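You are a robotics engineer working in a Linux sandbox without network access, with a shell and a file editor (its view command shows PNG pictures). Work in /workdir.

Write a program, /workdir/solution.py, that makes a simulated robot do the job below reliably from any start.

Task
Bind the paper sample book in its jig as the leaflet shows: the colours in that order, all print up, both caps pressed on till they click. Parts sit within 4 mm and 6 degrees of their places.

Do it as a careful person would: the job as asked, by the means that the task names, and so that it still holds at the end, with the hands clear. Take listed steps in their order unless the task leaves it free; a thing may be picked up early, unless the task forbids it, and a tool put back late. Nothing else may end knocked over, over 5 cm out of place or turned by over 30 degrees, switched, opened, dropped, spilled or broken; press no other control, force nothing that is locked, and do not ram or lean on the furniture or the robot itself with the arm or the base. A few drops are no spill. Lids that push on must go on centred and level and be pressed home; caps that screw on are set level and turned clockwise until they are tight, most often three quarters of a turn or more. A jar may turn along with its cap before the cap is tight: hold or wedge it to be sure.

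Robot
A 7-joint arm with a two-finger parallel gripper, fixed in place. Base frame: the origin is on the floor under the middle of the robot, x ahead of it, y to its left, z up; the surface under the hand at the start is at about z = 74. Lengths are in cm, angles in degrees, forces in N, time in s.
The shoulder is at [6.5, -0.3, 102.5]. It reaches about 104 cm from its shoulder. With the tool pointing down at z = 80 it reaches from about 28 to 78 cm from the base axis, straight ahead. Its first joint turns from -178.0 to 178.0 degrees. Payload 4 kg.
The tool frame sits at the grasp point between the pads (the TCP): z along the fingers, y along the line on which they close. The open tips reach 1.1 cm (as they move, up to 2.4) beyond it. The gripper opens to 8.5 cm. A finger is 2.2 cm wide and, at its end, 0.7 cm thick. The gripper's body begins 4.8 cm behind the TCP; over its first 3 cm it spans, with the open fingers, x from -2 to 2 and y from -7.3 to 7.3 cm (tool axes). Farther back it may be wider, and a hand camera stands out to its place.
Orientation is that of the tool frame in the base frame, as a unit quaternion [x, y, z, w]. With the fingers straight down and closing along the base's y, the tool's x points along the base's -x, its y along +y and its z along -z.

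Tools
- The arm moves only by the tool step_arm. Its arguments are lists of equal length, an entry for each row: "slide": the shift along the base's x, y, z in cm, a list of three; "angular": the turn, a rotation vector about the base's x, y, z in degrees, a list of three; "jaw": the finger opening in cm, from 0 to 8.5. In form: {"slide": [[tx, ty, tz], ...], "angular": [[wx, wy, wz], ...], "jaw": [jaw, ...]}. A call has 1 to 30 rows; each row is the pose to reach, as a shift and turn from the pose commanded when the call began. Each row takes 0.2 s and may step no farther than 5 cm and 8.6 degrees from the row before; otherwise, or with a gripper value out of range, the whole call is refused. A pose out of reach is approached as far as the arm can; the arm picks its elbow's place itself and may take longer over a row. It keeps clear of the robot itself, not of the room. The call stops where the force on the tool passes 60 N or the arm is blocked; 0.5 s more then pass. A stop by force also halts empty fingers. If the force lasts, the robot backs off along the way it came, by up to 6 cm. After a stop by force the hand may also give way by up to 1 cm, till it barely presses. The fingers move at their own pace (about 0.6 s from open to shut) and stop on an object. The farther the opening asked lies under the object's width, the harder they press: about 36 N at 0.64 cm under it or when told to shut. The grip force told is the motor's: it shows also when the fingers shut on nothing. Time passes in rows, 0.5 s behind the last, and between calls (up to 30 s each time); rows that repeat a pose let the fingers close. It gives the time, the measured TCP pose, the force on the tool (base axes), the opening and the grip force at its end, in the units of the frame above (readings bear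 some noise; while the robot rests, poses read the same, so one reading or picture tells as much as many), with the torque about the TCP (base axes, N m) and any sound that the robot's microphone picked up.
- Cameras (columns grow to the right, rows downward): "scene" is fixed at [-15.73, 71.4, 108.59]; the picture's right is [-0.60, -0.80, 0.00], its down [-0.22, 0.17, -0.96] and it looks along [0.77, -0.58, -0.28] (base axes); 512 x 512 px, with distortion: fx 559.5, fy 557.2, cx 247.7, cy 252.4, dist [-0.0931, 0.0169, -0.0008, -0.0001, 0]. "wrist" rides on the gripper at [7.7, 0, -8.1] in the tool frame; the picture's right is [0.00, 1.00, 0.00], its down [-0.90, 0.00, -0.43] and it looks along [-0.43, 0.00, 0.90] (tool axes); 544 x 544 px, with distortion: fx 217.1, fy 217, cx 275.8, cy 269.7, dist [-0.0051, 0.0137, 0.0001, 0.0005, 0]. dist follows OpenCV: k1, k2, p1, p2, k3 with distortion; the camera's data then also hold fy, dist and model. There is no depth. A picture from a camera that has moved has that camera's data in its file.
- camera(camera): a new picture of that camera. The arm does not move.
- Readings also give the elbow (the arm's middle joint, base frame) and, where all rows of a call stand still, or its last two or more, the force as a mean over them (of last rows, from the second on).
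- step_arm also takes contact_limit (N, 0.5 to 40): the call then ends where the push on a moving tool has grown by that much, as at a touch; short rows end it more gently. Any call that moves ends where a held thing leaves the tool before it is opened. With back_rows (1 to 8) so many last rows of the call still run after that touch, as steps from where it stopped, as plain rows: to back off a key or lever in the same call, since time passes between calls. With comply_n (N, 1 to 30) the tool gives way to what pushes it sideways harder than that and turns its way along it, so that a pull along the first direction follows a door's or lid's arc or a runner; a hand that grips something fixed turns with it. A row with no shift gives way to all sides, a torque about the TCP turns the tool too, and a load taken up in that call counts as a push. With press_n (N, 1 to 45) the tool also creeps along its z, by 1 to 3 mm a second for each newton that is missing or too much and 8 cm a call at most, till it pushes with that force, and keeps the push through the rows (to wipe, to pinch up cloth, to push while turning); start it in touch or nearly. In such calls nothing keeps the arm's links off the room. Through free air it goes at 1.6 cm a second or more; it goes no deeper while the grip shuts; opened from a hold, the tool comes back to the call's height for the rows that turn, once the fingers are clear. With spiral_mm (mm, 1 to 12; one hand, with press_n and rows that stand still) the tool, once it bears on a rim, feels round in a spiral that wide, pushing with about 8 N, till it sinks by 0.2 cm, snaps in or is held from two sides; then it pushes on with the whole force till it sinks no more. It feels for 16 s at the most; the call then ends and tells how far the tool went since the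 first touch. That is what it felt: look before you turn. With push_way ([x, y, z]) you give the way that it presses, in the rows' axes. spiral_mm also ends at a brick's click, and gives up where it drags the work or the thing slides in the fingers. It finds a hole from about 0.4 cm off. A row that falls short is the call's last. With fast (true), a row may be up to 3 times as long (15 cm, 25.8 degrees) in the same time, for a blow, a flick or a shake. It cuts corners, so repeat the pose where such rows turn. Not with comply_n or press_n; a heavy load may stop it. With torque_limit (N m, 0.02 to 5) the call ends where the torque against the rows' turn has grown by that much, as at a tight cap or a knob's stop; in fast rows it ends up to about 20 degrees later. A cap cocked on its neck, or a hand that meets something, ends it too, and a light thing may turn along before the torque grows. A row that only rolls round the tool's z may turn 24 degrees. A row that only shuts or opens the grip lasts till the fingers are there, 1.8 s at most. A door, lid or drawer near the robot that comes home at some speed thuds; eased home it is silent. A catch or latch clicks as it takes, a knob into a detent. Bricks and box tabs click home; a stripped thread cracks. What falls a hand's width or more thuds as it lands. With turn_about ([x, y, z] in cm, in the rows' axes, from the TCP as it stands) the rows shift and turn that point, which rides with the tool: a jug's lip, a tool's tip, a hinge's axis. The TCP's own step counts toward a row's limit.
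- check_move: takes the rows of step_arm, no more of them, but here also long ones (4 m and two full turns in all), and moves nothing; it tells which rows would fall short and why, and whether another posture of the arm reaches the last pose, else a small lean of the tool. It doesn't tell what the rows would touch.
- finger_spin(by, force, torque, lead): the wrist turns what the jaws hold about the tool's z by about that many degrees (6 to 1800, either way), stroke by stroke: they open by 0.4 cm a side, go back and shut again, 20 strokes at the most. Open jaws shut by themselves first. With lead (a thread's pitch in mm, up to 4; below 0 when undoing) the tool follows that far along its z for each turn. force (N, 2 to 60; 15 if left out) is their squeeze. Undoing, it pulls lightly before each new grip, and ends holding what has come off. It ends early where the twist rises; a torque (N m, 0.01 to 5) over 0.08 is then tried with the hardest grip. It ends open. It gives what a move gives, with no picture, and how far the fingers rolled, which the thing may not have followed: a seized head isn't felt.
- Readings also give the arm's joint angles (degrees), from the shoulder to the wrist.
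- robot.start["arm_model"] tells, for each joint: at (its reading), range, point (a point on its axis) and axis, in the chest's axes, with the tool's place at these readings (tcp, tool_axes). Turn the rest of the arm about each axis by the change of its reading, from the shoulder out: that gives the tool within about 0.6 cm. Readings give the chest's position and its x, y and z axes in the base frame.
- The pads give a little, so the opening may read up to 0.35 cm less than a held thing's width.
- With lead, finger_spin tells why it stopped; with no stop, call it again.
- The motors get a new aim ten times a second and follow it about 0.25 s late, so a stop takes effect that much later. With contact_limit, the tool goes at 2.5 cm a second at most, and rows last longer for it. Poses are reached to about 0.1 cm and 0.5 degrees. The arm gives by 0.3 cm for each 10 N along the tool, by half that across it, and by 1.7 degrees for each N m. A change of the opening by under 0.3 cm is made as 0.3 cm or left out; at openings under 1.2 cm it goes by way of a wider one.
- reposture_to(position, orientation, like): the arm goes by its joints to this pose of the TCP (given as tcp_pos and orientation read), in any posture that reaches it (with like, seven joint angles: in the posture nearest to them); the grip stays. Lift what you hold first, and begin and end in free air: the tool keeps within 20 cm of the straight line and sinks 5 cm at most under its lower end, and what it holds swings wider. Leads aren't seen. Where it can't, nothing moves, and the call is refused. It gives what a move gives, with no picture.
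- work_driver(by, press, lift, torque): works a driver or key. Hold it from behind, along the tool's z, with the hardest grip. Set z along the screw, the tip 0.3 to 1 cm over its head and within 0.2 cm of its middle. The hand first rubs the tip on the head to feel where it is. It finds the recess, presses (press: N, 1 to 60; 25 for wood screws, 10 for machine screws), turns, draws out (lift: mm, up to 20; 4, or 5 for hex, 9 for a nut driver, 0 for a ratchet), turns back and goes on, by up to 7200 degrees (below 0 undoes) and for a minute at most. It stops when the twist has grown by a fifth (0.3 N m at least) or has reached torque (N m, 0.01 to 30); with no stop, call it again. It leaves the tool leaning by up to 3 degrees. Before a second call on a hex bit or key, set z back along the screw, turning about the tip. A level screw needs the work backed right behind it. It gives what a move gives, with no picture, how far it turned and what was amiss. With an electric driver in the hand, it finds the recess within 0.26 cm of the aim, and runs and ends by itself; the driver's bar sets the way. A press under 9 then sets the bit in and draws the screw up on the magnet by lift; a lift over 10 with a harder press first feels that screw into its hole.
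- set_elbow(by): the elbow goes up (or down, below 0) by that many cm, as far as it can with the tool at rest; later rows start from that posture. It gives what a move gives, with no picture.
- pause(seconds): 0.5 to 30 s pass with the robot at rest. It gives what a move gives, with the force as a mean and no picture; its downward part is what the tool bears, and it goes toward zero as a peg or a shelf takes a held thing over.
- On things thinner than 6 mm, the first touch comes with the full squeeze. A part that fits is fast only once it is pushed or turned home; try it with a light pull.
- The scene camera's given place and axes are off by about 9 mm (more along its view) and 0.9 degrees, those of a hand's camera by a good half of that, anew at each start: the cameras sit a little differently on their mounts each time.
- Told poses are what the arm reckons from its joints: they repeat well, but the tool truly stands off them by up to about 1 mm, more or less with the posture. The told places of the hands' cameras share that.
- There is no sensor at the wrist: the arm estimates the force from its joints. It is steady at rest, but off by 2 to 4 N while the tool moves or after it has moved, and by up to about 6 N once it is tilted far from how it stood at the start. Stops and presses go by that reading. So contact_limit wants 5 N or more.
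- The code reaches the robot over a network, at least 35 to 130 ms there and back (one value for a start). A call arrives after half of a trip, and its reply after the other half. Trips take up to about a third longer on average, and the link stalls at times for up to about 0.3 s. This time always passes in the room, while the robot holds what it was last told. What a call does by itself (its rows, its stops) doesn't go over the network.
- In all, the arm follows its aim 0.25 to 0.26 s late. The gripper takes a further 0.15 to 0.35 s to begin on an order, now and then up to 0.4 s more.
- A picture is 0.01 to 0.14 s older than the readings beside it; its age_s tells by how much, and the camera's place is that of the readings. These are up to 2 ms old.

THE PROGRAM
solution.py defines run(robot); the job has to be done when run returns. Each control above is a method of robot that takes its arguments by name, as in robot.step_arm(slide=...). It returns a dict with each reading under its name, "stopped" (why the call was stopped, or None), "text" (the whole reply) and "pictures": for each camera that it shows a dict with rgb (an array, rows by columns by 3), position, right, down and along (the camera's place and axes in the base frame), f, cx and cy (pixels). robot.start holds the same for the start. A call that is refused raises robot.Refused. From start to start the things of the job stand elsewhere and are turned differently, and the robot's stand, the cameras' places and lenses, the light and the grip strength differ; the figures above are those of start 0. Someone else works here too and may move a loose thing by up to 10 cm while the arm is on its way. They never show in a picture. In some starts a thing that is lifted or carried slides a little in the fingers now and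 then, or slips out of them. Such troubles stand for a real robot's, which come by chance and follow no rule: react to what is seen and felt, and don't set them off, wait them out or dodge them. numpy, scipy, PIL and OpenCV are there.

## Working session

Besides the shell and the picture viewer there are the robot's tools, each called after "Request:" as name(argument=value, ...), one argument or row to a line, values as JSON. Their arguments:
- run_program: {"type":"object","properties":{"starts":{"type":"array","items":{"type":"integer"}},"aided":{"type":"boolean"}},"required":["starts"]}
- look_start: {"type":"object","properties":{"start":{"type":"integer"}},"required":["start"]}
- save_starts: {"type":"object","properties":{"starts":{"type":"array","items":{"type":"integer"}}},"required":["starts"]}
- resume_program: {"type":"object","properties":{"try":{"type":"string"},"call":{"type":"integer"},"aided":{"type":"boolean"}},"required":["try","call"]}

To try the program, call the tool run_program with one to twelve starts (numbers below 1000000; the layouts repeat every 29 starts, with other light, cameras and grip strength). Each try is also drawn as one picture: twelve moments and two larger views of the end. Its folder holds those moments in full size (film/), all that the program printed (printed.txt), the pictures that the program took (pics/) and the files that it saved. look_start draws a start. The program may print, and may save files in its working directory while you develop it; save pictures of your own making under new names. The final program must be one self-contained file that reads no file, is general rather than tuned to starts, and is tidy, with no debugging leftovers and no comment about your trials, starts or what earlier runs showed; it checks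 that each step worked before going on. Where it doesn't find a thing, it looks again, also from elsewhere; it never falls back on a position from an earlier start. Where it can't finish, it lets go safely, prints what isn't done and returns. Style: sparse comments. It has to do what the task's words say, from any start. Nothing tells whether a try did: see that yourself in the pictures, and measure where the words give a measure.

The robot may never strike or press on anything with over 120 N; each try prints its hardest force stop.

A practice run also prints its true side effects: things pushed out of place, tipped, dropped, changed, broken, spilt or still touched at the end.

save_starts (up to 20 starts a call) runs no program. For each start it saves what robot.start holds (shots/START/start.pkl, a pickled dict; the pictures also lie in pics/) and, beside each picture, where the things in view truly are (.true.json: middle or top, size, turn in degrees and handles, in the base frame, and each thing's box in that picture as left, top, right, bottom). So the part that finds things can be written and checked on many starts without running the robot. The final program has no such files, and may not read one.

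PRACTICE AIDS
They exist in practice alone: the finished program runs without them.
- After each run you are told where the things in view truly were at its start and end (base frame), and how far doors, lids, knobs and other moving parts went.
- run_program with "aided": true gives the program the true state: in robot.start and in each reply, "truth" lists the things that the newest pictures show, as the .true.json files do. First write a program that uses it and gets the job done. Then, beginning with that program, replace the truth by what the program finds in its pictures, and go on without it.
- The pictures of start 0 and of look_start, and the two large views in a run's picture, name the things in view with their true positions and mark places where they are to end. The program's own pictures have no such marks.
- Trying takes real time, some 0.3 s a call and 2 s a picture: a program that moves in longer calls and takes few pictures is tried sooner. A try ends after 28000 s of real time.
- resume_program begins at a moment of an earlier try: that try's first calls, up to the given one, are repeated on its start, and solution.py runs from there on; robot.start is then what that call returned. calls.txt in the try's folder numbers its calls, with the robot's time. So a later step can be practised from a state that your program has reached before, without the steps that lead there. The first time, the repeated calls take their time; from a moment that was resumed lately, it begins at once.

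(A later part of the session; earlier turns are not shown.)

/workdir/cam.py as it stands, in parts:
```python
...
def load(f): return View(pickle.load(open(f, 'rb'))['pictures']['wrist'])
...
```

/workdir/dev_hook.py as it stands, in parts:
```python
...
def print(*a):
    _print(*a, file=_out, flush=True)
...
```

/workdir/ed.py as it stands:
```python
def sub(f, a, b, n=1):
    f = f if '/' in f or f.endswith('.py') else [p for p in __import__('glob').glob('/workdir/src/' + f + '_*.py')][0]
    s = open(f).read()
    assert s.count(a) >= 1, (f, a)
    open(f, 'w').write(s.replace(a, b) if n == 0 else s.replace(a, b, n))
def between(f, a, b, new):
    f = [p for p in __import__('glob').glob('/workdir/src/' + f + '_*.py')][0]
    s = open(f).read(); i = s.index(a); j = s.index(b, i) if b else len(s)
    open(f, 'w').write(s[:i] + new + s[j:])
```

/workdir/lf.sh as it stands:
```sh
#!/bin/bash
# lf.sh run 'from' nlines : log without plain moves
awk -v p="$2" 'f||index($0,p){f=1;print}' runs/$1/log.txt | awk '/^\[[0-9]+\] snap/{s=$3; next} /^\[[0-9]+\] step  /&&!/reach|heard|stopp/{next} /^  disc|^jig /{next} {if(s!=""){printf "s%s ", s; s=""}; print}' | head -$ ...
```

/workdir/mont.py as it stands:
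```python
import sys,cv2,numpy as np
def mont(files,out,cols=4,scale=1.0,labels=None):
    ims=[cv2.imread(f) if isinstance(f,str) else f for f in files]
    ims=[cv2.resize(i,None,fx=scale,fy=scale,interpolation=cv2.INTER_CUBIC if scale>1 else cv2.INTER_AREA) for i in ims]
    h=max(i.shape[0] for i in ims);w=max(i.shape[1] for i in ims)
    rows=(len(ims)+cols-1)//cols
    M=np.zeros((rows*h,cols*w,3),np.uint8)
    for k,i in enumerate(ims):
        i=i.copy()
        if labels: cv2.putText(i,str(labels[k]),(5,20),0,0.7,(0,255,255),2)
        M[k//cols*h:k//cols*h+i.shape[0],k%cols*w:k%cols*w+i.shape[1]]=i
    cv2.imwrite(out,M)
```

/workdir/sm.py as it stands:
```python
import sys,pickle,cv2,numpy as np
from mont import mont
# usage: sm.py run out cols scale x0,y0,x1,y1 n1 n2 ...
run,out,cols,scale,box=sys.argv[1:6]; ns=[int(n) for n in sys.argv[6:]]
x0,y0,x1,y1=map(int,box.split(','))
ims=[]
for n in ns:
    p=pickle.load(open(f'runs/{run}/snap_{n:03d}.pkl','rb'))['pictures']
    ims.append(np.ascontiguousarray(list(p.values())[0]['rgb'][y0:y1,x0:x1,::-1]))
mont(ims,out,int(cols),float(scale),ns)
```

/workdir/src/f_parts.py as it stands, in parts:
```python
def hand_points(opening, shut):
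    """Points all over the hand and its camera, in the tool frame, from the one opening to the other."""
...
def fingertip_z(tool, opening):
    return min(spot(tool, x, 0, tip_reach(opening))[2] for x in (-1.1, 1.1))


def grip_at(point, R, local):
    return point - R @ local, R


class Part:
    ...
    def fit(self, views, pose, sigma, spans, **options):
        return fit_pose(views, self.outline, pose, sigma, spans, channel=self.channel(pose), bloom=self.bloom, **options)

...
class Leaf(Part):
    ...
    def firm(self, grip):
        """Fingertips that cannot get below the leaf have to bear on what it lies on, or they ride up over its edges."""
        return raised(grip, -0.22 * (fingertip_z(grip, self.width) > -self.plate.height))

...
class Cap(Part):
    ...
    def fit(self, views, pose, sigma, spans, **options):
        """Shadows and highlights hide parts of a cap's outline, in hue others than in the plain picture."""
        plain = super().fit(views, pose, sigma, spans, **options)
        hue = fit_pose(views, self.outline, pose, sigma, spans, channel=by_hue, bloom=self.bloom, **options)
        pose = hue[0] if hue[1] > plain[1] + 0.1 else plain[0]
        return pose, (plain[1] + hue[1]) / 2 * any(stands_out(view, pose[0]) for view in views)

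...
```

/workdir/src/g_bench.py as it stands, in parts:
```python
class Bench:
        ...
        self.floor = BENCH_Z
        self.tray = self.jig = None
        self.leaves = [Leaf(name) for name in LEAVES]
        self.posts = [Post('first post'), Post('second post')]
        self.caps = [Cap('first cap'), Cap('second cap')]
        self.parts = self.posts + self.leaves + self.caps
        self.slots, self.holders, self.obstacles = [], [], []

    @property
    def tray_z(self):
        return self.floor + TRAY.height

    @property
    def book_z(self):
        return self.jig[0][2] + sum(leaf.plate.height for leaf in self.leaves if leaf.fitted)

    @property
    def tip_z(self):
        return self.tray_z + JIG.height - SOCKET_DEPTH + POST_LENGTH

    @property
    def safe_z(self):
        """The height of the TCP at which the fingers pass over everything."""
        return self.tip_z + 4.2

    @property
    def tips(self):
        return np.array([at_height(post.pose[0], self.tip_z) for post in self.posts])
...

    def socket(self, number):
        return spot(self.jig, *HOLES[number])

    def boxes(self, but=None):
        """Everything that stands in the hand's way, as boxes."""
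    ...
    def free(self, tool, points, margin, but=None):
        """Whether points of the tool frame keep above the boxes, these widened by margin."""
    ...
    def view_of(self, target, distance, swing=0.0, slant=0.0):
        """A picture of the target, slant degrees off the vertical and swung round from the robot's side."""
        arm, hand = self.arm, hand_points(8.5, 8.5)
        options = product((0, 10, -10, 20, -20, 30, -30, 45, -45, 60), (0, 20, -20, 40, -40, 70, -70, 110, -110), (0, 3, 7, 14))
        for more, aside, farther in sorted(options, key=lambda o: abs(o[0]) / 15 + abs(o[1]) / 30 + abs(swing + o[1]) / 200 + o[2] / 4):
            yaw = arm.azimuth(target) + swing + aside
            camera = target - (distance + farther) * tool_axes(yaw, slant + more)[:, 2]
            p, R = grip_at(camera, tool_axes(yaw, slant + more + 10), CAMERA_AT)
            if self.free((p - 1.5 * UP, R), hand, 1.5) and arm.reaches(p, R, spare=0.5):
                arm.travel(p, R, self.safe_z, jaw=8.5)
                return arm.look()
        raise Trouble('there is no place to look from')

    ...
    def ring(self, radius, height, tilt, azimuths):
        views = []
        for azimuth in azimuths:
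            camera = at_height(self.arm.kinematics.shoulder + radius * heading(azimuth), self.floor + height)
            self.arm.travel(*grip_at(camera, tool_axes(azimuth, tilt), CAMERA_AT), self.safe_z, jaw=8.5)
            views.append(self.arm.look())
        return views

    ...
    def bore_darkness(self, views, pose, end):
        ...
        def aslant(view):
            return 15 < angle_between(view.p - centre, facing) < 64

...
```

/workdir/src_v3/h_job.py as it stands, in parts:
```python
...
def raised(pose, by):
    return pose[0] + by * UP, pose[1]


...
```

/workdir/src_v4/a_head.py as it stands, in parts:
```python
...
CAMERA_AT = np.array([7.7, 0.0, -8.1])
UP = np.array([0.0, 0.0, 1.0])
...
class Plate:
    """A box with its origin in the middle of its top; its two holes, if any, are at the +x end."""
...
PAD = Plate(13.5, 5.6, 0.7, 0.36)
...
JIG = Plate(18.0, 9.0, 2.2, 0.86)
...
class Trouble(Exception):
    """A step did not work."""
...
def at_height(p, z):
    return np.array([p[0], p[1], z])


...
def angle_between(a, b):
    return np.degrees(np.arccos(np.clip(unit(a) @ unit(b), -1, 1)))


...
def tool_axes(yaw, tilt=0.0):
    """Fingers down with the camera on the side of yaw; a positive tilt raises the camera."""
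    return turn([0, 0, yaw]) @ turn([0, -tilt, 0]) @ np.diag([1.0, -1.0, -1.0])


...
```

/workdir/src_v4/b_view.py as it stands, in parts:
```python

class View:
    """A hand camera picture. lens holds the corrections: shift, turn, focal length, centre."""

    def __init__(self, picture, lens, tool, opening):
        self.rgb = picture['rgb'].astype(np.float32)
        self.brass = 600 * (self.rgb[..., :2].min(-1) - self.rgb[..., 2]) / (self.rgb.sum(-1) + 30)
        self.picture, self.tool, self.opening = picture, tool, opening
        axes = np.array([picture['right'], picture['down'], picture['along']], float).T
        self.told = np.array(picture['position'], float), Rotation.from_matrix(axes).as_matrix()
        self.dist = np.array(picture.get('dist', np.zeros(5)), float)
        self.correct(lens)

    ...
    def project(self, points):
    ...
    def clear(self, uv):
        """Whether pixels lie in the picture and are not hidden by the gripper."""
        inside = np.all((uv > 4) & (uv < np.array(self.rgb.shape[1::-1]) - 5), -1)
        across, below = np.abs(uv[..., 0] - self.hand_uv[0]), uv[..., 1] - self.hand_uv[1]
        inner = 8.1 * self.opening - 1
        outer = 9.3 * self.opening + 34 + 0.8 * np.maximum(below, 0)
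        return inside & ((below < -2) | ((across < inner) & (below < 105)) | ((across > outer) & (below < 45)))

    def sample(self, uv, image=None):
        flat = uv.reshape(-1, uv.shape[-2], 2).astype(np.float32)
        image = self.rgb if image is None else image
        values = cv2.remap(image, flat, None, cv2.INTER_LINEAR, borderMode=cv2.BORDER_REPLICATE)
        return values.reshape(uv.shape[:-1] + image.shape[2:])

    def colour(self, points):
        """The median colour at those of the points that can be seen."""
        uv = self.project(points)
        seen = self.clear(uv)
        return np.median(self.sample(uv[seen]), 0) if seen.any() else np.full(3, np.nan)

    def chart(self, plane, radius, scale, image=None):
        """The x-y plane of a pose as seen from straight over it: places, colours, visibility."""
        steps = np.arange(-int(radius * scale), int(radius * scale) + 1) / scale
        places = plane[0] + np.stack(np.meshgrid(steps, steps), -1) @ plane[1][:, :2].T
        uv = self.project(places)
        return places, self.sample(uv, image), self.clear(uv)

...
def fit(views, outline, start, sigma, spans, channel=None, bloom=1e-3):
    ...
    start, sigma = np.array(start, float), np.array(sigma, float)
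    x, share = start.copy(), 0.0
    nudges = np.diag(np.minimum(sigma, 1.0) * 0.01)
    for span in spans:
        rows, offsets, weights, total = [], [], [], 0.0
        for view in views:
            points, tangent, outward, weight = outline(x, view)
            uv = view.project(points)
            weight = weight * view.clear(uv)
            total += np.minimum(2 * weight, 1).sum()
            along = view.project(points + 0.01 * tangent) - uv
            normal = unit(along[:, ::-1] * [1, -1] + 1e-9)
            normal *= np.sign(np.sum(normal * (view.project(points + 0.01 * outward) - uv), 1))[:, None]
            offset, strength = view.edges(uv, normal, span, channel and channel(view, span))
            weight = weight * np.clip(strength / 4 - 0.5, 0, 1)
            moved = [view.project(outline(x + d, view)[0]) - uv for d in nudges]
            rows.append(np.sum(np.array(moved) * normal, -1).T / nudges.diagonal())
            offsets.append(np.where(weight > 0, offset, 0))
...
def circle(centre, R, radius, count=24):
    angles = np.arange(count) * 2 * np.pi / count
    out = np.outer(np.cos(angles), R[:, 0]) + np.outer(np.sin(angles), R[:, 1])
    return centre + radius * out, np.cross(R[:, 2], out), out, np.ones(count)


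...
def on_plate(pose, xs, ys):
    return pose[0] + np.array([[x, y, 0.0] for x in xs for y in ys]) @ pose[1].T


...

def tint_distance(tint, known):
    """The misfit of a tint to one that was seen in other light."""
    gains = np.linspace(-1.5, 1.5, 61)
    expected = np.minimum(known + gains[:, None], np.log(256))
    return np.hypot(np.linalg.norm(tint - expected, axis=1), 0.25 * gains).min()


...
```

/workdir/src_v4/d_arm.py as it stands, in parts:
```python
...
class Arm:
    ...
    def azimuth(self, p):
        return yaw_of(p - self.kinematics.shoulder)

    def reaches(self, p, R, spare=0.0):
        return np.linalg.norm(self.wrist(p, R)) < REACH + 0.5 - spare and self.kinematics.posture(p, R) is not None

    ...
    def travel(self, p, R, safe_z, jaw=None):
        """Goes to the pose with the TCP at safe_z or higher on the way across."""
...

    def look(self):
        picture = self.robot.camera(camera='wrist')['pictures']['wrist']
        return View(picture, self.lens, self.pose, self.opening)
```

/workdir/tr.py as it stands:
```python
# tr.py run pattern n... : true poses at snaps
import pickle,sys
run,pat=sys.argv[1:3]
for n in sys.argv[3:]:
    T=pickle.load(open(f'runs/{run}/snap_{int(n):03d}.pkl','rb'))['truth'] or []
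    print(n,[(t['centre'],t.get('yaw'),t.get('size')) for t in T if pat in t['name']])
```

View /workdir/m.png

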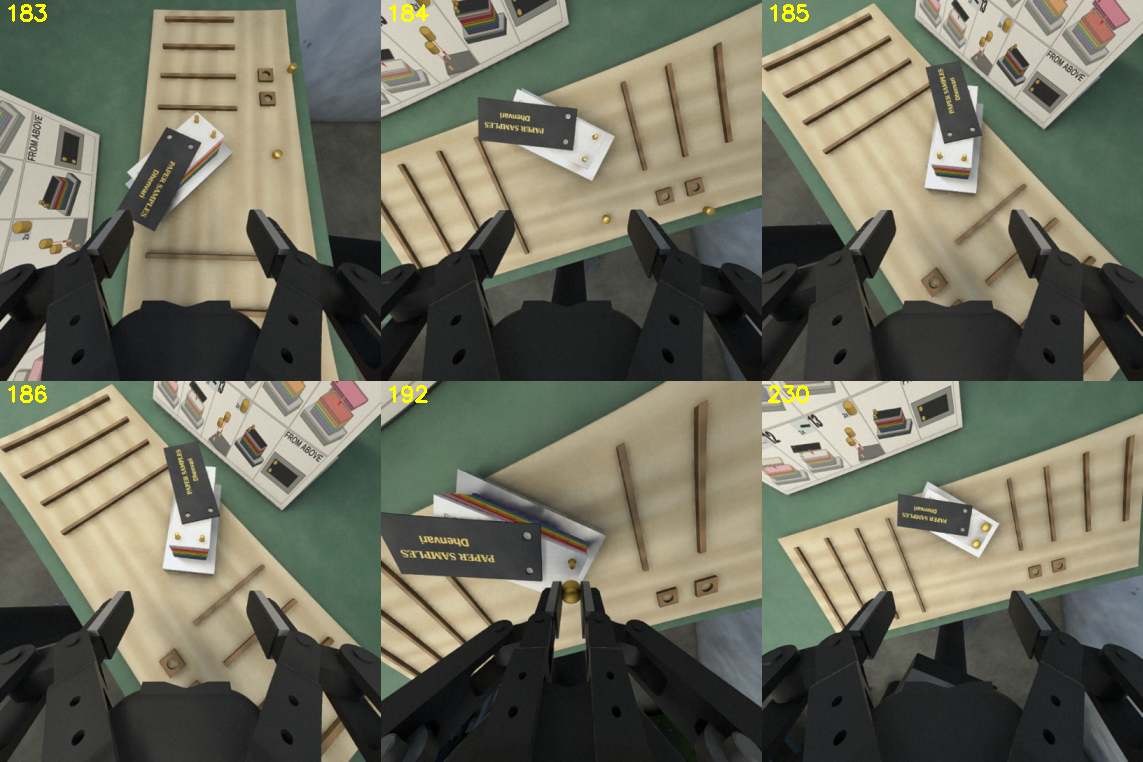

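```bash
cd /workdir && ./lf.sh 029_start23 "=== begin first cap" 60; echo; ./lf.sh 029_start36 "=== begin first cap" 110 | grep -v "^\[" 
```

```text
=== begin first cap 728
s183 cap shares [0.83 0.81 0.58 0.49 0.6  0.5  0.48 0.52 0.53 0.49 0.58 0.51 0.48 0.59] [ 65.77 -17.66  75.85] [-0.03  0.04  1.  ]
bore [(-0.30755663), 0.15] True [ 65.79 -17.68  75.81] [-0. -0.  1.] 0.8208333333333333
s184 confirm first cap [ 65.71 -17.66  75.81] [-0.08  0.02  0.  ] [ 0.11 -0.03  0.  ] 0.89
s185 confirm first cap [ 65.75 -17.68  75.81] [ 0.04 -0.02  0.  ] [ 0.18 -0.1  -0.  ] 0.88
[747] {cl: 8} 1145.3 [65.72, -17.68, 77.88] yaw -16.7 tilt 0.0 F [-0.5, 0.9, 1.9] w 3.29 0.1 q-14,59  
[751]  1152.9 [65.73, -17.71, 90.11] yaw -16.7 tilt 0.2 F [-0.9, 1.2, 2.4] w 0.0 28.2 q-12,74 INJECTED: the held thing left the tool ['heard: thud, thud, thud, thud']
first cap: it slipped out of the fingers
s191 cap in place [ 0.04 -0.02  0.  ] 0.0
=== begin first cap 769
s200 cap shares [0.87 0.9  0.6  0.53 0.53 0.54 0.43 0.5  0.54 0.48 0.45 0.55 0.43 0.54] [55.17 -4.1  75.56] [ 0.03 -0.05 -1.  ]
bore [(-0.3927573), 0.15] True [55.19 -4.08 75.8 ] [0. 0. 1.] 0.8791666666666667
s201 confirm first cap [55.21 -4.11 75.8 ] [ 0.02 -0.03 -0.  ] [ 0.01  0.06 -0.  ] 0.9
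s202 confirm first cap [55.13 -4.08 75.8 ] [-0.08  0.03  0.  ] [-0.16  0.03  0.  ] 0.88
[812] {cl: 8} 1257.4 [55.16, -4.07, 77.81] yaw -4.5 tilt 0.0 F [-0.9, 0.2, 4.3] w 2.37 0.1 q-47,53  
s203 stub [-0.01  0.02 -0.2 ] 1.0
[820] {cl: 6} 1269.7 [52.98, 21.32, 87.04] yaw 8.9 tilt 0.1 F [-1.7, 0.2, 2.7] w 1.59 39.0 q-38,65 STOP 9 
felt [0.08 0.02 0.02]
s204 held first cap [-0.05  0.08  2.04] [-0.01  0.08 -0.  ] [-0.  -0.2 -0. ] 0.92
[827] {cl: 9} 1278.2 [53.06, 20.8, 86.4] yaw 8.7 tilt 0.2 F [-2.5, 1.4, 3.9] w 1.59 38.3 q-39,64 STOP 11 
cap on [ 0.07  0.03 -0.04]
s205 confirm first cap [52.99 20.69 84.4 ] [0.04 0.   0.  ] [0.18 0.11 0.  ] 0.8
[833] {cl: 10} 1287.1 [53.12, 20.65, 87.37] yaw 30.1 tilt 0.5 F [-1.8, 2.7, 2.9] w 0.0 28.6 q-34,62 STOP 9 
cap top 0.5178526764636899 False
[834] {cl: 20} 1290.0 [53.21, 20.63, 87.26] yaw 30.1 tilt 0.5 F [-0.7, 1.6, 3.5] w 0.0 28.6 q-34,62 STOP 11 ['heard: snap']
pressed 20 True [53.21 20.63 87.26]
=== done first cap
=== begin second cap 835
s223 cap shares [0.35 0.33 0.37 0.36 0.46 0.39 0.   0.   0.4  0.32 0.36 0.36 0.33 0.  ] [67.58 36.92 75.57] [0.52 0.85 0.03]
second cap: the second cap is not to be found
s226 === begin second cap 894
s244 cap shares [0.35 0.33 0.43 0.42 0.45 0.42 0.37 0.35 0.36 0.37 0.33 0.36 0.36 0.36] [67.96 37.53 74.75] [ 0.46  0.89 -0.  ]
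second cap: the second cap is not to be found
s247 === begin second cap 954
s268 cap shares [0.34 0.37 0.36 0.   0.33 0.37 0.31 0.32 0.35 0.35 0.4  0.   0.35 0.35] [68.19 37.85 74.87] [-0.51 -0.86 -0.01]
second cap: the second cap is not to be found
s271 === begin second cap 1025
s289 cap shares [0.39 0.41 0.41 0.39 0.44 0.39 0.38 0.41 0.39 0.37 0.   0.   0.   0.38] [67.45 37.81 74.49] [0.55 0.83 0.  ]
second cap: the second cap is not to be found
s292 === begin second cap 1085
s310 cap shares [0.33 0.34 0.38 0.   0.38 0.41 0.35 0.37 0.34 0.34 0.37 0.42 0.37 0.31] [68.19 37.78 74.68] [ 0.08 -0.99 -0.07]
second cap: the second cap is not to be found
s313 === begin second cap 1145
s334 cap shares [0.   0.34 0.39 0.4  0.38 0.4  0.34 0.35 0.4  0.35 0.35 0.4  0.36 0.34] [67.91 37.66 74.7 ] [0.05 1.   0.05]
second cap: the second cap is not to be found
[1212] repo  1914.4 [49.54, 20.17, 108.04] yaw 24.7 tilt -0.2 F [-0.3, -1.0, -1.3] w 8.47 0.1 q-2,86  
s337 === begin second cap 1218
s355 cap shares [0.4  0.36 0.41 0.42 0.4  0.   0.37 0.38 0.38 0.35 0.38 0.   0.36 0.36] [67.48 37.64 74.51] [ 0.89  0.45 -0.02]
second cap: the second cap is not to be found
s358 === begin second cap 1278
s376 cap shares [0.35 0.38 0.37 0.36 0.38 0.4  0.34 0.32 0.35 0.36 0.42 0.38 0.34 0.33] [68.09 37.78 74.73] [-0.51 -0.86  0.05]
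second cap: the second cap is not to be found
FAILED the second cap is not to be found
lens [ 0.44  0.05  0.09 -0.06  0.14  0.17 -0.07  0.07  0.09] floor 74.0021473235363

=== begin first cap 739
s193 cap shares [0.9  0.91 0.65 0.55 0.53 0.61 0.61 0.48 0.6  0.58 0.51 0.54 0.54 0.6 ] [76.73 -0.28 75.63] [ 0.   -0.01 -1.  ]
bore [(-0.33180845), 0.15] True [76.74 -0.28 75.8 ] [-0. -0.  1.] 0.9083333333333333
s194 confirm first cap [76.7 -0.3 75.8] [-0.04 -0.02  0.  ] [-0.26  0.01 -0.  ] 0.88
s195 confirm first cap [76.68 -0.24 75.8 ] [-0.02  0.06  0.  ] [ 0.19 -0.02  0.  ] 0.88
first cap: it slipped out of the fingers
s201 cap in place [0.01 0.04 0.01] 0.0
=== begin first cap 780
s207 cap shares [0.88 0.9  0.56 0.58 0.56 0.57 0.54 0.53 0.6  0.57 0.53 0.55 0.52 0.51] [74.18  6.76 75.61] [ 0.01 -0.03 -1.  ]
bore [(-0.3069778), 0.15] True [74.18  6.76 75.81] [0. 0. 1.] 0.8708333333333333
s208 confirm first cap [74.22  6.78 75.81] [ 0.04  0.02 -0.  ] [-0.61  0.64 -0.  ] 0.9
s209 confirm first cap [74.14  6.78 75.82] [-0.08 -0.    0.  ] [-0.17  0.18  0.  ] 0.85
first cap: it slipped out of the fingers
s215 cap in place [ 0.01  0.03 -0.04] 0.0
=== begin first cap 833
s221 cap shares [0. 0. 0. 0. 0. 0. 0. 0. 0. 0. 0. 0. 0. 0.] [67.13 25.35 77.61] [0.01 0.03 1.  ]
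s227 cap shares [0.9  0.9  0.57 0.64 0.56 0.6  0.52 0.57 0.59 0.65 0.61 0.68 0.52 0.58] [62.06  8.87 75.66] [-0.02 -0.07  1.  ]
bore [(-0.39248562), 0.15] True [62.06  8.84 75.8 ] [-0. -0.  1.] 0.9041666666666667
s228 confirm first cap [62.04  8.81 75.8 ] [-0.01 -0.03 -0.  ] [-0.34  0.06 -0.  ] 0.94
s229 confirm first cap [62.02  8.83 75.8 ] [-0.02  0.02  0.  ] [-0.34 -0.11  0.  ] 0.94
s230 stub [ 0.05  0.02 -0.2 ] 1.0
felt [ 0.06 -0.02  0.06]
s231 held first cap [-0.02  0.08  2.07] [-0.03  0.08 -0.  ] [ 0.   -0.18  0.  ] 0.86
cap on [0.1  0.03 0.6 ]
cap on [0.08 0.06 0.57]
cap on [0.18 0.04 0.56]
cap on [0.11 0.09 0.55]
cap on [-0.04  0.14  0.57]
cap on [-0.06  0.03 -0.09]
s232 confirm first cap [65.44 27.26 84.4 ] [-0.03  0.02  0.  ] [ 0.29  0.06 -0.  ] 0.95
cap top 0.4884539808510624 False
pressed 20 True [65.45 27.34 87.27]
=== done first cap
=== begin second cap 931
s238 cap shares [0.29 0.29 0.35 0.   0.   0.36 0.   0.   0.37 0.   0.27 0.   0.31 0.26] [67.   25.21 78.01] [-0.99 -0.08 -0.13]
s244 cap shares [0. 0. 0. 0. 0. 0. 0. 0. 0. 0. 0. 0. 0. 0.] [52.7  22.91 83.98] [0.07 0.02 1.  ]
s247 cap shares [0.44 0.49 0.49 0.4  0.26 0.53 0.47 0.34 0.56 0.42 0.38 0.6  0.47 0.32] [56.82 18.23 75.59] [ 0.06 -1.    0.03]
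s253 cap shares [0.16 0.14 0.13 0.   0.14 0.   0.14 0.16 0.   0.13 0.16 0.18 0.16 0.17] [56.68 21.99 75.58] [ 0.05 -1.   -0.08]
s257 [1030] repo  1533.2 [43.67, 29.87, 108.02] yaw 38.4 tilt -0.1 F [-2.0, 1.3, -1.1] w 8.51 0.1 q0,86  
s259 cap shares [0.22 0.26 0.23 0.21 0.24 0.22 0.28 0.25 0.26 0.24 0.23 0.21 0.26 0.22] [52.09 26.28 84.44] [-0.44  0.89 -0.09]
s271 cap shares [0.35 0.27 0.37 0.39 0.32 0.33 0.4  0.31 0.45 0.41 0.26 0.36 0.37 0.29] [56.48 18.74 74.35] [-0.99 -0.15  0.09]
s277 second cap: the second cap is not to be found
s280 === begin second cap 1097
s286 cap shares [0.32 0.29 0.3  0.   0.28 0.   0.31 0.29 0.34 0.   0.   0.   0.28 0.  ] [67.09 25.26 78.13] [-1.    0.    0.02]
s292 cap shares [0. 0. 0. 0. 0. 0. 0. 0. 0. 0. 0. 0. 0. 0.] [52.75 22.86 84.06] [-0.03 -0.    1.  ]
s295 cap shares [0.22 0.26 0.24 0.22 0.22 0.24 0.26 0.21 0.26 0.28 0.22 0.25 0.23 0.2 ] [50.46 28.61 84.28] [-0.87 -0.48 -0.13]
s298 cap shares [0.44 0.46 0.48 0.39 0.34 0.51 0.39 0.37 0.59 0.42 0.35 0.58 0.45 0.34] [56.57 18.7  74.78] [-1.   -0.05 -0.  ]
s304 cap shares [0.3  0.27 0.41 0.35 0.23 0.29 0.3  0.27 0.28 0.37 0.3  0.36 0.29 0.24] [54.91 21.32 77.7 ] [0.99 0.13 0.11]
s316 cap shares [0.31 0.3  0.32 0.41 0.28 0.31 0.3  0.28 0.4  0.4  0.31 0.32 0.33 0.26] [56.42 18.52 74.5 ] [ 0.84  0.54 -0.07]
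s325 second cap: the second cap is not to be found
s328 === begin second cap 1265
s334 cap shares [0.31 0.   0.28 0.   0.   0.33 0.   0.   0.37 0.   0.   0.   0.27 0.27] [67.07 25.27 78.11] [-1.   -0.01 -0.04]
s340 cap shares [0. 0. 0. 0. 0. 0. 0. 0. 0. 0. 0. 0. 0. 0.] [52.73 22.87 84.08] [-0.01 -0.03  1.  ]
s343 cap shares [0.47 0.47 0.45 0.46 0.37 0.53 0.54 0.36 0.41 0.44 0.36 0.59 0.5  0.34] [56.82 18.59 74.89] [ 0.07 -1.    0.03]
s349 cap shares [0.15 0.   0.   0.   0.12 0.   0.   0.15 0.   0.14 0.   0.16 0.   0.12] [56.9  21.92 75.92] [ 0.06 -1.   -0.02]
s353 [1364] repo  2082.9 [43.73, 29.73, 107.93] yaw 38.2 tilt 0.1 F [-1.1, -0.2, -1.0] w 8.51 0.0 q0,85  
s355 cap shares [0.22 0.21 0.29 0.24 0.26 0.28 0.28 0.21 0.26 0.27 0.24 0.3  0.27 0.23] [52.47 26.26 84.55] [ 0.15 -0.99 -0.06]
s367 cap shares [0.36 0.32 0.34 0.36 0.34 0.29 0.39 0.35 0.39 0.47 0.34 0.34 0.36 0.29] [56.45 18.63 74.26] [-0.92 -0.38  0.05]
s373 second cap: the second cap is not to be found
s376 === begin second cap 1431
s382 cap shares [0.29 0.   0.   0.   0.   0.   0.29 0.28 0.39 0.   0.   0.   0.3  0.29] [67.06 25.24 77.92] [-0.99 -0.11 -0.01]
s388 cap shares [0. 0. 0. 0. 0. 0. 0. 0. 0. 0. 0. 0. 0. 0.] [52.99 23.1  84.04] [ 0.01 -0.    1.  ]
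s391 cap shares [0.48 0.51 0.51 0.35 0.27 0.53 0.49 0.32 0.47 0.4  0.41 0.63 0.51 0.3 ] [56.82 18.24 75.47] [ 0.06 -1.   -0.01]
s392 bore [(0.5563669), (-0.036471844)] False [56.81 18.21 75.69] [-0.12  0.98  0.14] 0.5384944036602974
s393 confirm second cap [56.81 18.21 75.69] [ 0.  0. -0.] [ 0. -0.  0.] 0.0
second cap: the second cap is not where it was
s396 === begin second cap 1501
s399 cap shares [0.34 0.32 0.31 0.32 0.39 0.35 0.37 0.28 0.48 0.43 0.29 0.37 0.38 0.31] [56.5  18.67 74.43] [-0.99 -0.14  0.07]
s411 cap shares [0.   0.   0.18 0.16 0.13 0.   0.   0.12 0.   0.15 0.1  0.16 0.21 0.  ] [60.13 25.39 77.28] [ 0.46 -0.89  0.04]
s417 cap shares [0.3  0.28 0.31 0.32 0.32 0.28 0.33 0.27 0.33 0.33 0.33 0.29 0.28 0.33] [57.6  23.05 84.31] [ 0.9  -0.44 -0.03]
s423 cap shares [0. 0. 0. 0. 0. 0. 0. 0. 0. 0. 0. 0. 0. 0.] [61.5  23.6  74.81] [-0.02  0.    1.  ]
s435 cap shares [0.34 0.32 0.29 0.43 0.32 0.36 0.31 0.33 0.43 0.37 0.32 0.34 0.37 0.27] [56.43 18.78 74.4 ] [-0.99 -0.11  0.06]
s441 second cap: the second cap is not to be found
s444 === begin second cap 1668
s447 cap shares [0.35 0.38 0.35 0.33 0.37 0.39 0.36 0.31 0.52 0.42 0.36 0.34 0.35 0.31] [56.51 18.66 74.64] [-0.99 -0.17 -0.03]
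s456 cap shares [0.25 0.26 0.24 0.27 0.24 0.33 0.32 0.29 0.27 0.29 0.25 0.31 0.31 0.28] [57.65 24.71 77.55] [-0.08  0.99 -0.07]
s462 cap shares [0.29 0.28 0.32 0.33 0.34 0.32 0.36 0.27 0.31 0.3  0.36 0.34 0.29 0.31] [57.62 23.04 84.76] [-0.46  0.89 -0.01]
s468 cap shares [0.24 0.24 0.3  0.33 0.24 0.35 0.34 0.24 0.3  0.25 0.25 0.31 0.29 0.27] [66.81 25.73 74.37] [-0.07  0.99  0.09]
s480 cap shares [0.31 0.29 0.33 0.4  0.37 0.35 0.33 0.32 0.4  0.42 0.32 0.33 0.37 0.28] [56.41 18.59 74.28] [-0.9  -0.44  0.02]
s486 second cap: the second cap is not to be found
s504 second cap: the jig is not to be found
s522 second cap: the jig is not to be found
FAILED the jig is not to be found
lens [ 0.35 -0.06 -0.83 -0.25  0.28  0.34 -0.19 -0.1   0.33] floor 74.00154601914895
```

```bash
cd /workdir && python3 - <<'E'
import pickle,glob
for run in ('029_start23','029_start36'):
    last=None
    for f in sorted(glob.glob(f'runs/{run}/snap_*.pkl')):
        T=pickle.load(open(f,'rb'))['truth'] or []
        c={t['name']:(t['centre'],t.get('tilt')) for t in T if 'cap' in t['name']}
        if last is None: last={}
        for k,v in c.items():
            if last.get(k)!=v: print(run,f[-7:-4],k,v); last[k]=v
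E
```

```text
029_start23 001 brass post cap ([65.7, -17.6, 75.8], 0)
029_start23 186 brass post cap ([69.6, 28.7, 6.8], 180)
029_start36 001 brass post cap ([62.0, 8.8, 75.8], 0)
029_start36 230 brass post cap ([64.4, 26.7, 86.6], 1)
029_start36 231 brass post cap ([65.2, 27.8, 85.4], 1)
029_start36 232 brass post cap ([65.4, 27.3, 84.4], 0)
029_start36 233 brass post cap ([65.4, 27.3, 84.3], 0)
```

```bash
cd /workdir && python3 sm.py 029_start36 m.png 4 0.55 0,0,544,544 245 246 247 391 392 393 488 503; grep -h "jig share" runs/029_start36/log.txt | tail -16; echo; for d in runs/0[12]*; do awk -v d=$d '/=== begin/{p=$3" "$4} /left the tool/&&!/INJECTED/{print d, p}' $d/log.txt 2>/dev/null; done | awk '{print $2, ($3 ~ /post|cap/)?$3:""}' | sort | uniq -c
```

```text
jig share 0.73 [ 0.01  0.03 -0.  ]
jig share 0.8 [ 0.    0.05 -0.  ]
jig share 0.81 [ 0.02 -0.01 -0.  ]
jig share 0.67 [ 0.03  0.01 -0.  ]
jig share 0.72 [ 0.   -0.01 -0.  ]
jig share 0.65 [ 0.   -0.01 -0.  ]
jig share 0.54 [ 0.19  0.05 -0.  ]
jig share 0.3 [ 0.4   0.09 -0.  ]
jig share 0.36 [-0.21  0.41  0.  ]
jig share 0.26 [-0.11  0.17 -0.  ]
jig share 0.22 [-0.4   0.11 -0.  ]
jig share 0.2 [ 0.01  0.18 -0.  ]
jig share 0.18 [ 0.01  0.12 -0.  ]
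jig share 0.25 [ 0.1   0.21 -0.  ]
jig share 0.19 [ 0.08  0.08 -0.  ]
jig share 0.23 [ 0.06  0.24 -0.  ]

      1  
      4 black 
      1 first cap
      2 first post
      2 green 
      2 grey 
      1 pink 
      3 purple 
      1 red 
```

View /workdir/m.png

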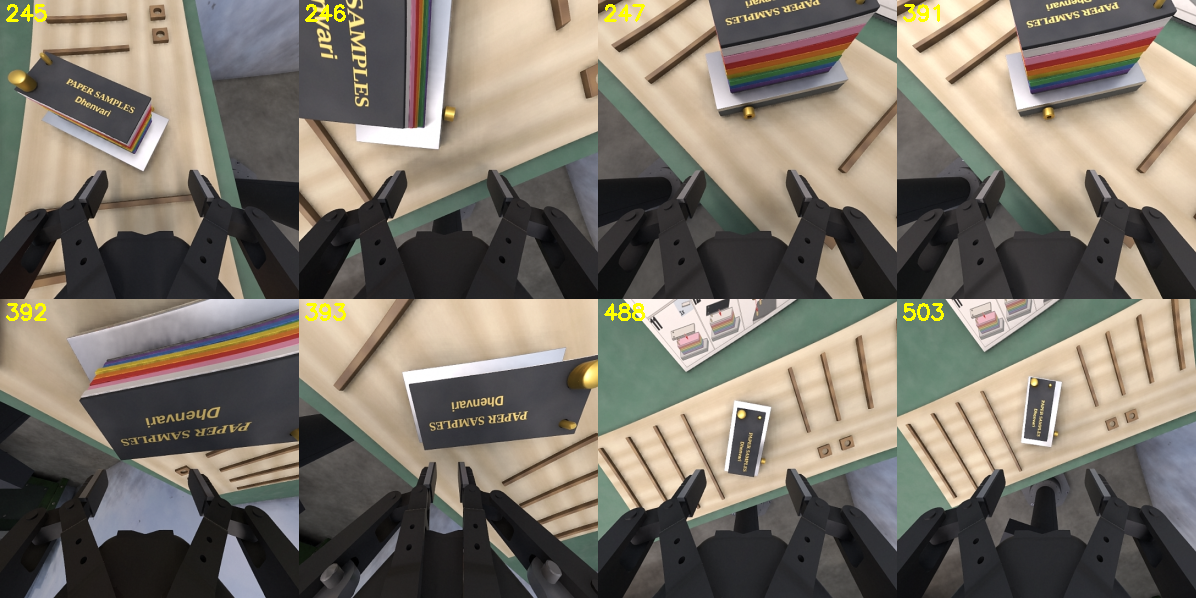

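```bash
cd /workdir && python3 tr.py 029_start36 jig 1 190 280 328 376 396 444 488 503; grep -n "jig share" runs/029_start36/log.txt | tail -12 | head -3; python3 -c "
import pickle,numpy as np
S=pickle.load(open('runs/029_start36/state.pkl','rb'))
print(S['jig'][0], np.degrees(np.arctan2(S['jig'][1][1,0],S['jig'][1][0,0])))
for k,(c,s) in S['states'].items():
    if isinstance(k,int) and k>700: print(k, s['jig'][0], np.degrees(np.arctan2(s['jig'][1][1,0],s['jig'][1][0,0])))
"; ./lf.sh 029_start33 "=== begin grey" 48 170
```

```text
1 [([60.4, 24.3, 76.3], -167.0, [18.0, 9.0, 2.2])]
190 [([60.4, 24.3, 76.3], -167.0, [18.0, 9.0, 2.2])]
280 [([60.4, 24.3, 76.3], -167.0, [18.0, 9.0, 2.2])]
328 [([60.4, 24.3, 76.3], -167.0, [18.0, 9.0, 2.2])]
376 [([60.4, 24.3, 76.3], -167.0, [18.0, 9.0, 2.2])]
396 [([60.4, 24.3, 76.3], -167.0, [18.0, 9.0, 2.2])]
444 [([60.4, 24.3, 76.3], -167.0, [18.0, 9.0, 2.2])]
488 [([60.4, 24.3, 76.3], -167.0, [18.0, 9.0, 2.2])]
503 [([60.4, 24.3, 76.3], -167.0, [18.0, 9.0, 2.2])]
1092:jig share 0.72 [ 0.   -0.01 -0.  ]
1394:jig share 0.65 [ 0.   -0.01 -0.  ]
1571:jig share 0.54 [ 0.19  0.05 -0.  ]
[60.68897279 25.01331108 77.3066807 ] 13.171954933435403
711 [60.41963722 24.30344522 77.30709775] 13.433977332255035
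739 [60.38663974 24.30350603 77.30709277] 13.479871914727957
780 [60.41405661 24.31601025 77.30699547] 13.328413777422886
833 [60.41681674 24.30309401 77.30691106] 13.515681433825028
931 [60.41681674 24.30309401 77.30691106] 13.515681433825028
1097 [60.41891822 24.28987416 77.30674733] 13.521214242297262
1265 [60.61103277 24.34240834 77.30671357] 13.787837566258167
1431 [61.01457927 24.42994511 77.30664565] 13.61767034331025
1501 [60.80364665 24.83955849 77.30668214] 13.410174417315273
1668 [60.68897279 25.01331108 77.3066807 ] 13.171954933435403
=== begin grey 157
s43 confirm grey [37.49 32.67 76.16] [-0.02 -0.01 -0.05] [ 0.09 -0.11 -0.01] 0.95
s44 confirm grey [37.5  32.67 76.18] [ 0.01 -0.01  0.03] [-0.25  0.08 -0.01] 0.93
[165] {cl: 8} 250.7 [37.5, 32.67, 77.51] yaw 135.1 tilt -0.1 F [-0.9, 0.6, -1.9] w 7.23 0.0 q51,49  
s45 held grey [ 0.05 -0.    1.35] [ 0.04 -0.    0.01] [-0.26  0.34  0.04] 0.92
grey: it slipped out of the fingers
s48 socket 0 0.98 [-0.    0.02 -0.  ] [-0.02  0.02  7.6 ] True
socket 1 0.98 [-0.04  0.03 -0.  ] [-0.06  0.08  7.6 ] True
hang grey [0.6  0.48 0.54 0.43 0.46 0.43 0.44 0.46 0.42 0.41 0.41 0.4  0.42 0.37 0.39 0.38 0.43 0.46 0.4  0.39 0.4  0.4  0.44] [ 0.03 -0.   -0.  ] [0.6  0.44 0.28]
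=== begin grey 184
s51 leaf share grey 0.96 [63.07 33.92 77.66] [-0.  0.  1.]
s52 verified 1.0 ('grey', (0.08662181576642655))
s53 contrast grey 0.129745 0.15639073
s54 confirm grey [63.08 33.86 77.7 ] [-0.   -0.05  0.04] [ 0.29  0.25 -0.08] 1.0
s55 confirm grey [63.07 33.84 77.7 ] [-0.   -0.02  0.01] [-0.02  0.07  0.05] 0.95
[205] {cl: 8} 312.3 [63.1, 33.83, 79.37] yaw -89.8 tilt -0.2 F [-0.2, 0.7, 0.4] w 7.19 0.1 q-10,68  
grey: the fingers missed the grey
s58 socket 0 0.97 [-0.03  0.03 -0.  ] [-0.03  0.03  7.6 ] True
socket 1 0.98 [-0.01  0.   -0.  ] [-0.08  0.11  7.6 ] True
hang grey [0.59 0.46 0.52 0.43 0.45 0.46 0.44 0.47 0.36 0.41 0.43 0.38 0.38 0.41 0.4  0.38 0.42 0.42 0.38 0.41 0.39 0.41 0.45] [0.02 0.   0.01] [0.26 0.75 0.11]
=== begin grey 217
s61 leaf share grey 0.94 [63.07 33.92 77.66] [-0.01  0.    1.  ]
s62 verified 1.0 ('grey', (0.08611166708362486))
s63 contrast grey 0.15508364 0.15639073
s64 confirm grey [63.06 33.88 77.68] [-0.01 -0.05  0.03] [ 0.18  0.46 -0.07] 0.99
s65 confirm grey [63.09 33.85 77.72] [ 0.02 -0.02  0.03] [-0.07  0.02  0.06] 0.91
[238] {cl: 8} 362.1 [63.12, 33.89, 79.41] yaw -89.9 tilt 0.1 F [-1.5, -0.3, -0.1] w 7.23 0.1 q-22,70  
grey: the fingers missed the grey
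s68 socket 0 0.98 [-0.03  0.06 -0.  ] [-0.01  0.06  7.6 ] True
socket 1 0.96 [-0.03  0.05 -0.  ] [-0.14  0.25  7.6 ] True
hang grey [0.6  0.54 0.56 0.39 0.49 0.46 0.45 0.47 0.39 0.39 0.41 0.39 0.38 0.38 0.38 0.36 0.38 0.42 0.35 0.37 0.37 0.37 0.44] [ 0.05 -0.01 -0.08] [ 0.97 -0.75  0.05]
=== begin grey 250
s71 leaf share grey 0.95 [63.1  33.91 77.71] [-0.01 -0.    1.  ]
s72 verified 0.99 ('grey', (0.08627270226772965))
s73 contrast grey 0.14623386 0.15639073
s74 confirm grey [63.14 33.89 77.71] [ 0.01 -0.04  0.01] [ 0.14 -0.19 -0.05] 0.99
s75 confirm grey [63.14 33.87 77.69] [ 0.   -0.02 -0.02] [-0.1   0.1   0.05] 0.94
[271] {cl: 8} 411.9 [63.18, 33.92, 79.28] yaw -90.0 tilt -0.0 F [0.3, 0.2, -0.3] w 7.23 0.1 q-31,72  
s76 held grey [0.04 0.04 1.68] [-0.03  0.04 -0.02] [ 0.03 -0.2  -0.16] 0.88
s77 held grey [0.04 0.03 1.72] [-0.   -0.01  0.05] [-0.04 -0.27  0.13] 0.92
[283] {cl: 6} 424.4 [63.14, 31.37, 86.04] yaw -90.0 tilt 0.6 F [-0.9, 1.5, -0.4] w 5.61 25.0 q-30,77  
lower 84.00936906354845 [0. 0. 0.] 0.007982448535841513
s78 held grey [0.08 0.02 1.69] [ 0.03 -0.02 -0.04] [-0.12  0.28  0.02] 0.88
[287] {cl: 8} 430.0 [63.14, 31.36, 79.54] yaw -90.0 tilt 0.2 F [-0.7, 0.8, -0.3] w 5.61 25.2 q-31,69  
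lower 77.50184472316388 [0.04 0.02 0.  ] 0.051715549784120185
s79 hang grey [0.8  0.82 0.81 0.56 0.83 0.47 0.59 0.61 0.55 0.51 0.52 0.41 0.48 0.39 0.38 0.36 0.32 0.43 0.51 0.51 0.35 0.51 0.39] [ 0.03  0.03 -0.05] [ 0.95 -0.17 -0.18]
=== done grey
=== begin purple 291
```

```bash
cd /workdir && cp -r src src_v5 && cat ed.py && cat ov.py | head -30 && python3 - <<'E'
from ed import *
sub('b','''class View:
    """A hand camera picture. lens holds the corrections: shift, turn, focal length, centre."""

    def __init__(self, picture, lens, tool, opening):''','''def hidden(eye, points, boxes):
    """Whether one of the boxes stands between the eye and each of the points."""
    behind = np.zeros(points.shape[:-1], bool)
    for plate, (p, R) in boxes:
        start, rays = (eye - p) @ R, (points - eye) @ R + 1e-9
        low = (0.15 - np.array([plate.length / 2, plate.width / 2, plate.height]) - start) / rays
        high = (np.array([plate.length / 2, plate.width / 2, 0]) - 0.15 - start) / rays
        behind |= np.minimum(low, high).max(-1) < np.minimum(np.maximum(low, high).min(-1), 1)
    return behind


class View:
    """A hand camera picture. lens holds the corrections: shift, turn, focal length, centre. blinds are boxes that hide things."""

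    def __init__(self, picture, lens, tool, opening, blinds=()):''')
sub('b',"self.picture, self.tool, self.opening = picture, tool, opening","self.picture, self.tool, self.opening, self.blinds = picture, tool, opening, blinds")
sub('b','''    def sample(self, uv, image=None):''','''    def hides(self, points):
        return hidden(self.p, points, self.blinds)

    def sample(self, uv, image=None):''')
sub('b',"        seen = self.clear(uv)\n","        seen = self.clear(uv)\n")
sub('b',"return places, self.sample(uv, image), self.clear(uv)","return places, self.sample(uv, image), self.clear(uv) & ~self.hides(places)")
sub('b',"weight = weight * view.clear(uv)\n","weight = weight * (view.clear(uv) & ~view.hides(points))\n")
sub('b','''def tint_distance(''','''def border_tints(view, pose):
    """The colours that show just inside a leaf's edges, where it has no print."""
    uv = view.project(np.vstack([on_plate(pose, np.linspace(-6, 4, 9), (-2.3, 2.3)), on_plate(pose, (-6.2, 6.2), (-0.6, 0, 0.6))]))
    return np.log(1 + view.sample(uv)[view.clear(uv)])


def tint_distance(''')
sub('d','''    def look(self):
        picture = self.robot.camera(camera='wrist')['pictures']['wrist']
        return View(picture, self.lens, self.pose, self.opening)''','''    def look(self, blinds):
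        picture = self.robot.camera(camera='wrist')['pictures']['wrist']
        return View(picture, self.lens, self.pose, self.opening, blinds)''')
sub('f','''        return raised(grip, -0.22 * (fingertip_z(grip, self.width) > -self.plate.height))''','''        short = fingertip_z(grip, self.width) + self.plate.height
        return raised(grip, -(short + 0.18) * (short > 0))''')
sub('g','''    def socket(self, number):''','''    @property
    def blinds(self):
        """The jig and the book on it, as boxes."""
        if not self.jig:
            return []
        book = Plate(PAD.length, PAD.width, self.book_z - self.jig[0][2]), (at_height(self.jig[0], self.book_z), self.jig[1])
        return [(JIG, self.jig)] + [book] * self.leaves[0].fitted

    def look(self):
        return self.arm.look(self.blinds)

    def socket(self, number):''')
between('g','''        arm, hand = self.arm, hand_points(8.5, 8.5)''','''        raise Trouble('there is no place to look from')''','''        arm, hand, options = self.arm, hand_points(8.5, 8.5), []
        around, blinds = circle(target, np.eye(3), 0.7, 8)[0], self.blinds
        for more, aside, farther in product((0, 10, -10, 20, -20, 30, -30, 45, -45, 60), (0, 20, -20, 40, -40, 70, -70, 110, -110), (0, 3, 7, 14)):
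            yaw = arm.azimuth(target) + swing + aside
            camera = target - (distance + farther) * tool_axes(yaw, slant + more)[:, 2]
            cost = abs(more) / 15 + abs(aside) / 30 + abs(swing + aside) / 200 + farther / 4 + 6 * hidden(camera, around, blinds).mean()
            options.append((cost, grip_at(camera, tool_axes(yaw, slant + more + 10), CAMERA_AT)))
        for _, (p, R) in sorted(options, key=lambda option: option[0]):
            if self.free((p - 1.5 * UP, R), hand, 1.5) and arm.reaches(p, R, spare=0.5):
                arm.travel(p, R, self.safe_z, jaw=8.5)
                return self.look()
''')
sub('g',"views.append(self.arm.look())","views.append(self.look())")
sub('g',"return 15 < angle_between(view.p - centre, facing) < 64","return 15 < angle_between(view.p - centre, facing) < 64 and not view.hides(centre)")
s=open('src/h_job.py').read().replace('self.arm.look()','self.bench.look()').replace('arm.look()','bench.look()'); open('src/h_job.py','w').write(s)
sub('h','''        view = self.bench.look()
        pose, share = part.fit([view], part.pose, part.sway, spans)''','''        view = self.bench.look()
        if isinstance(part, Cap) and view.hides(circle(part.pose[0], view.R, 0.5)[0]).any():
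            return
        pose, share = part.fit([view], part.pose, part.sway, spans)''')
E
grep -n "no place to look" -B3 -A3 src/g_bench.py; grep -n "look()" src/*.py | wc -l
```

```text
def sub(f, a, b, n=1):
    f = f if '/' in f or f.endswith('.py') else [p for p in __import__('glob').glob('/workdir/src/' + f + '_*.py')][0]
    s = open(f).read()
    assert s.count(a) >= 1, (f, a)
    open(f, 'w').write(s.replace(a, b) if n == 0 else s.replace(a, b, n))
def between(f, a, b, new):
    f = [p for p in __import__('glob').glob('/workdir/src/' + f + '_*.py')][0]
    s = open(f).read(); i = s.index(a); j = s.index(b, i) if b else len(s)
    open(f, 'w').write(s[:i] + new + s[j:])
def overlay(v,outline,centre,size=90,z=3,image=None):
    c=v.project(centre).astype(int); x0,y0=np.clip(c-size,0,544-2*size)
    src=v.rgb[...,::-1] if image is None else np.repeat(np.clip(image,0,255)[...,None],3,-1)
    im=cv2.resize(np.ascontiguousarray(src[y0:y0+2*size,x0:x0+2*size]).astype(np.uint8),None,fx=z,fy=z,interpolation=cv2.INTER_CUBIC)
    if outline is not None:
      for u,w in zip(v.project(outline[0]),outline[3]):
        if w>0: cv2.circle(im,tuple(((u+0.5-[x0,y0])*z).astype(int)),1,(255,0,255),-1)
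    return im
def truth_at(run,k,pat): return [t for t in pickle.load(open(f'runs/{run}/snap_{k:03d}.pkl','rb'))['truth'] if pat in t['name']]
100-            if self.free((p - 1.5 * UP, R), hand, 1.5) and arm.reaches(p, R, spare=0.5):
101-                arm.travel(p, R, self.safe_z, jaw=8.5)
102-                return self.look()
103:        raise Trouble('there is no place to look from')
104-
105-    def view_facing(self, target, facing, distance, slant):
106-        """A picture of the target from the side that it faces."""
10
```

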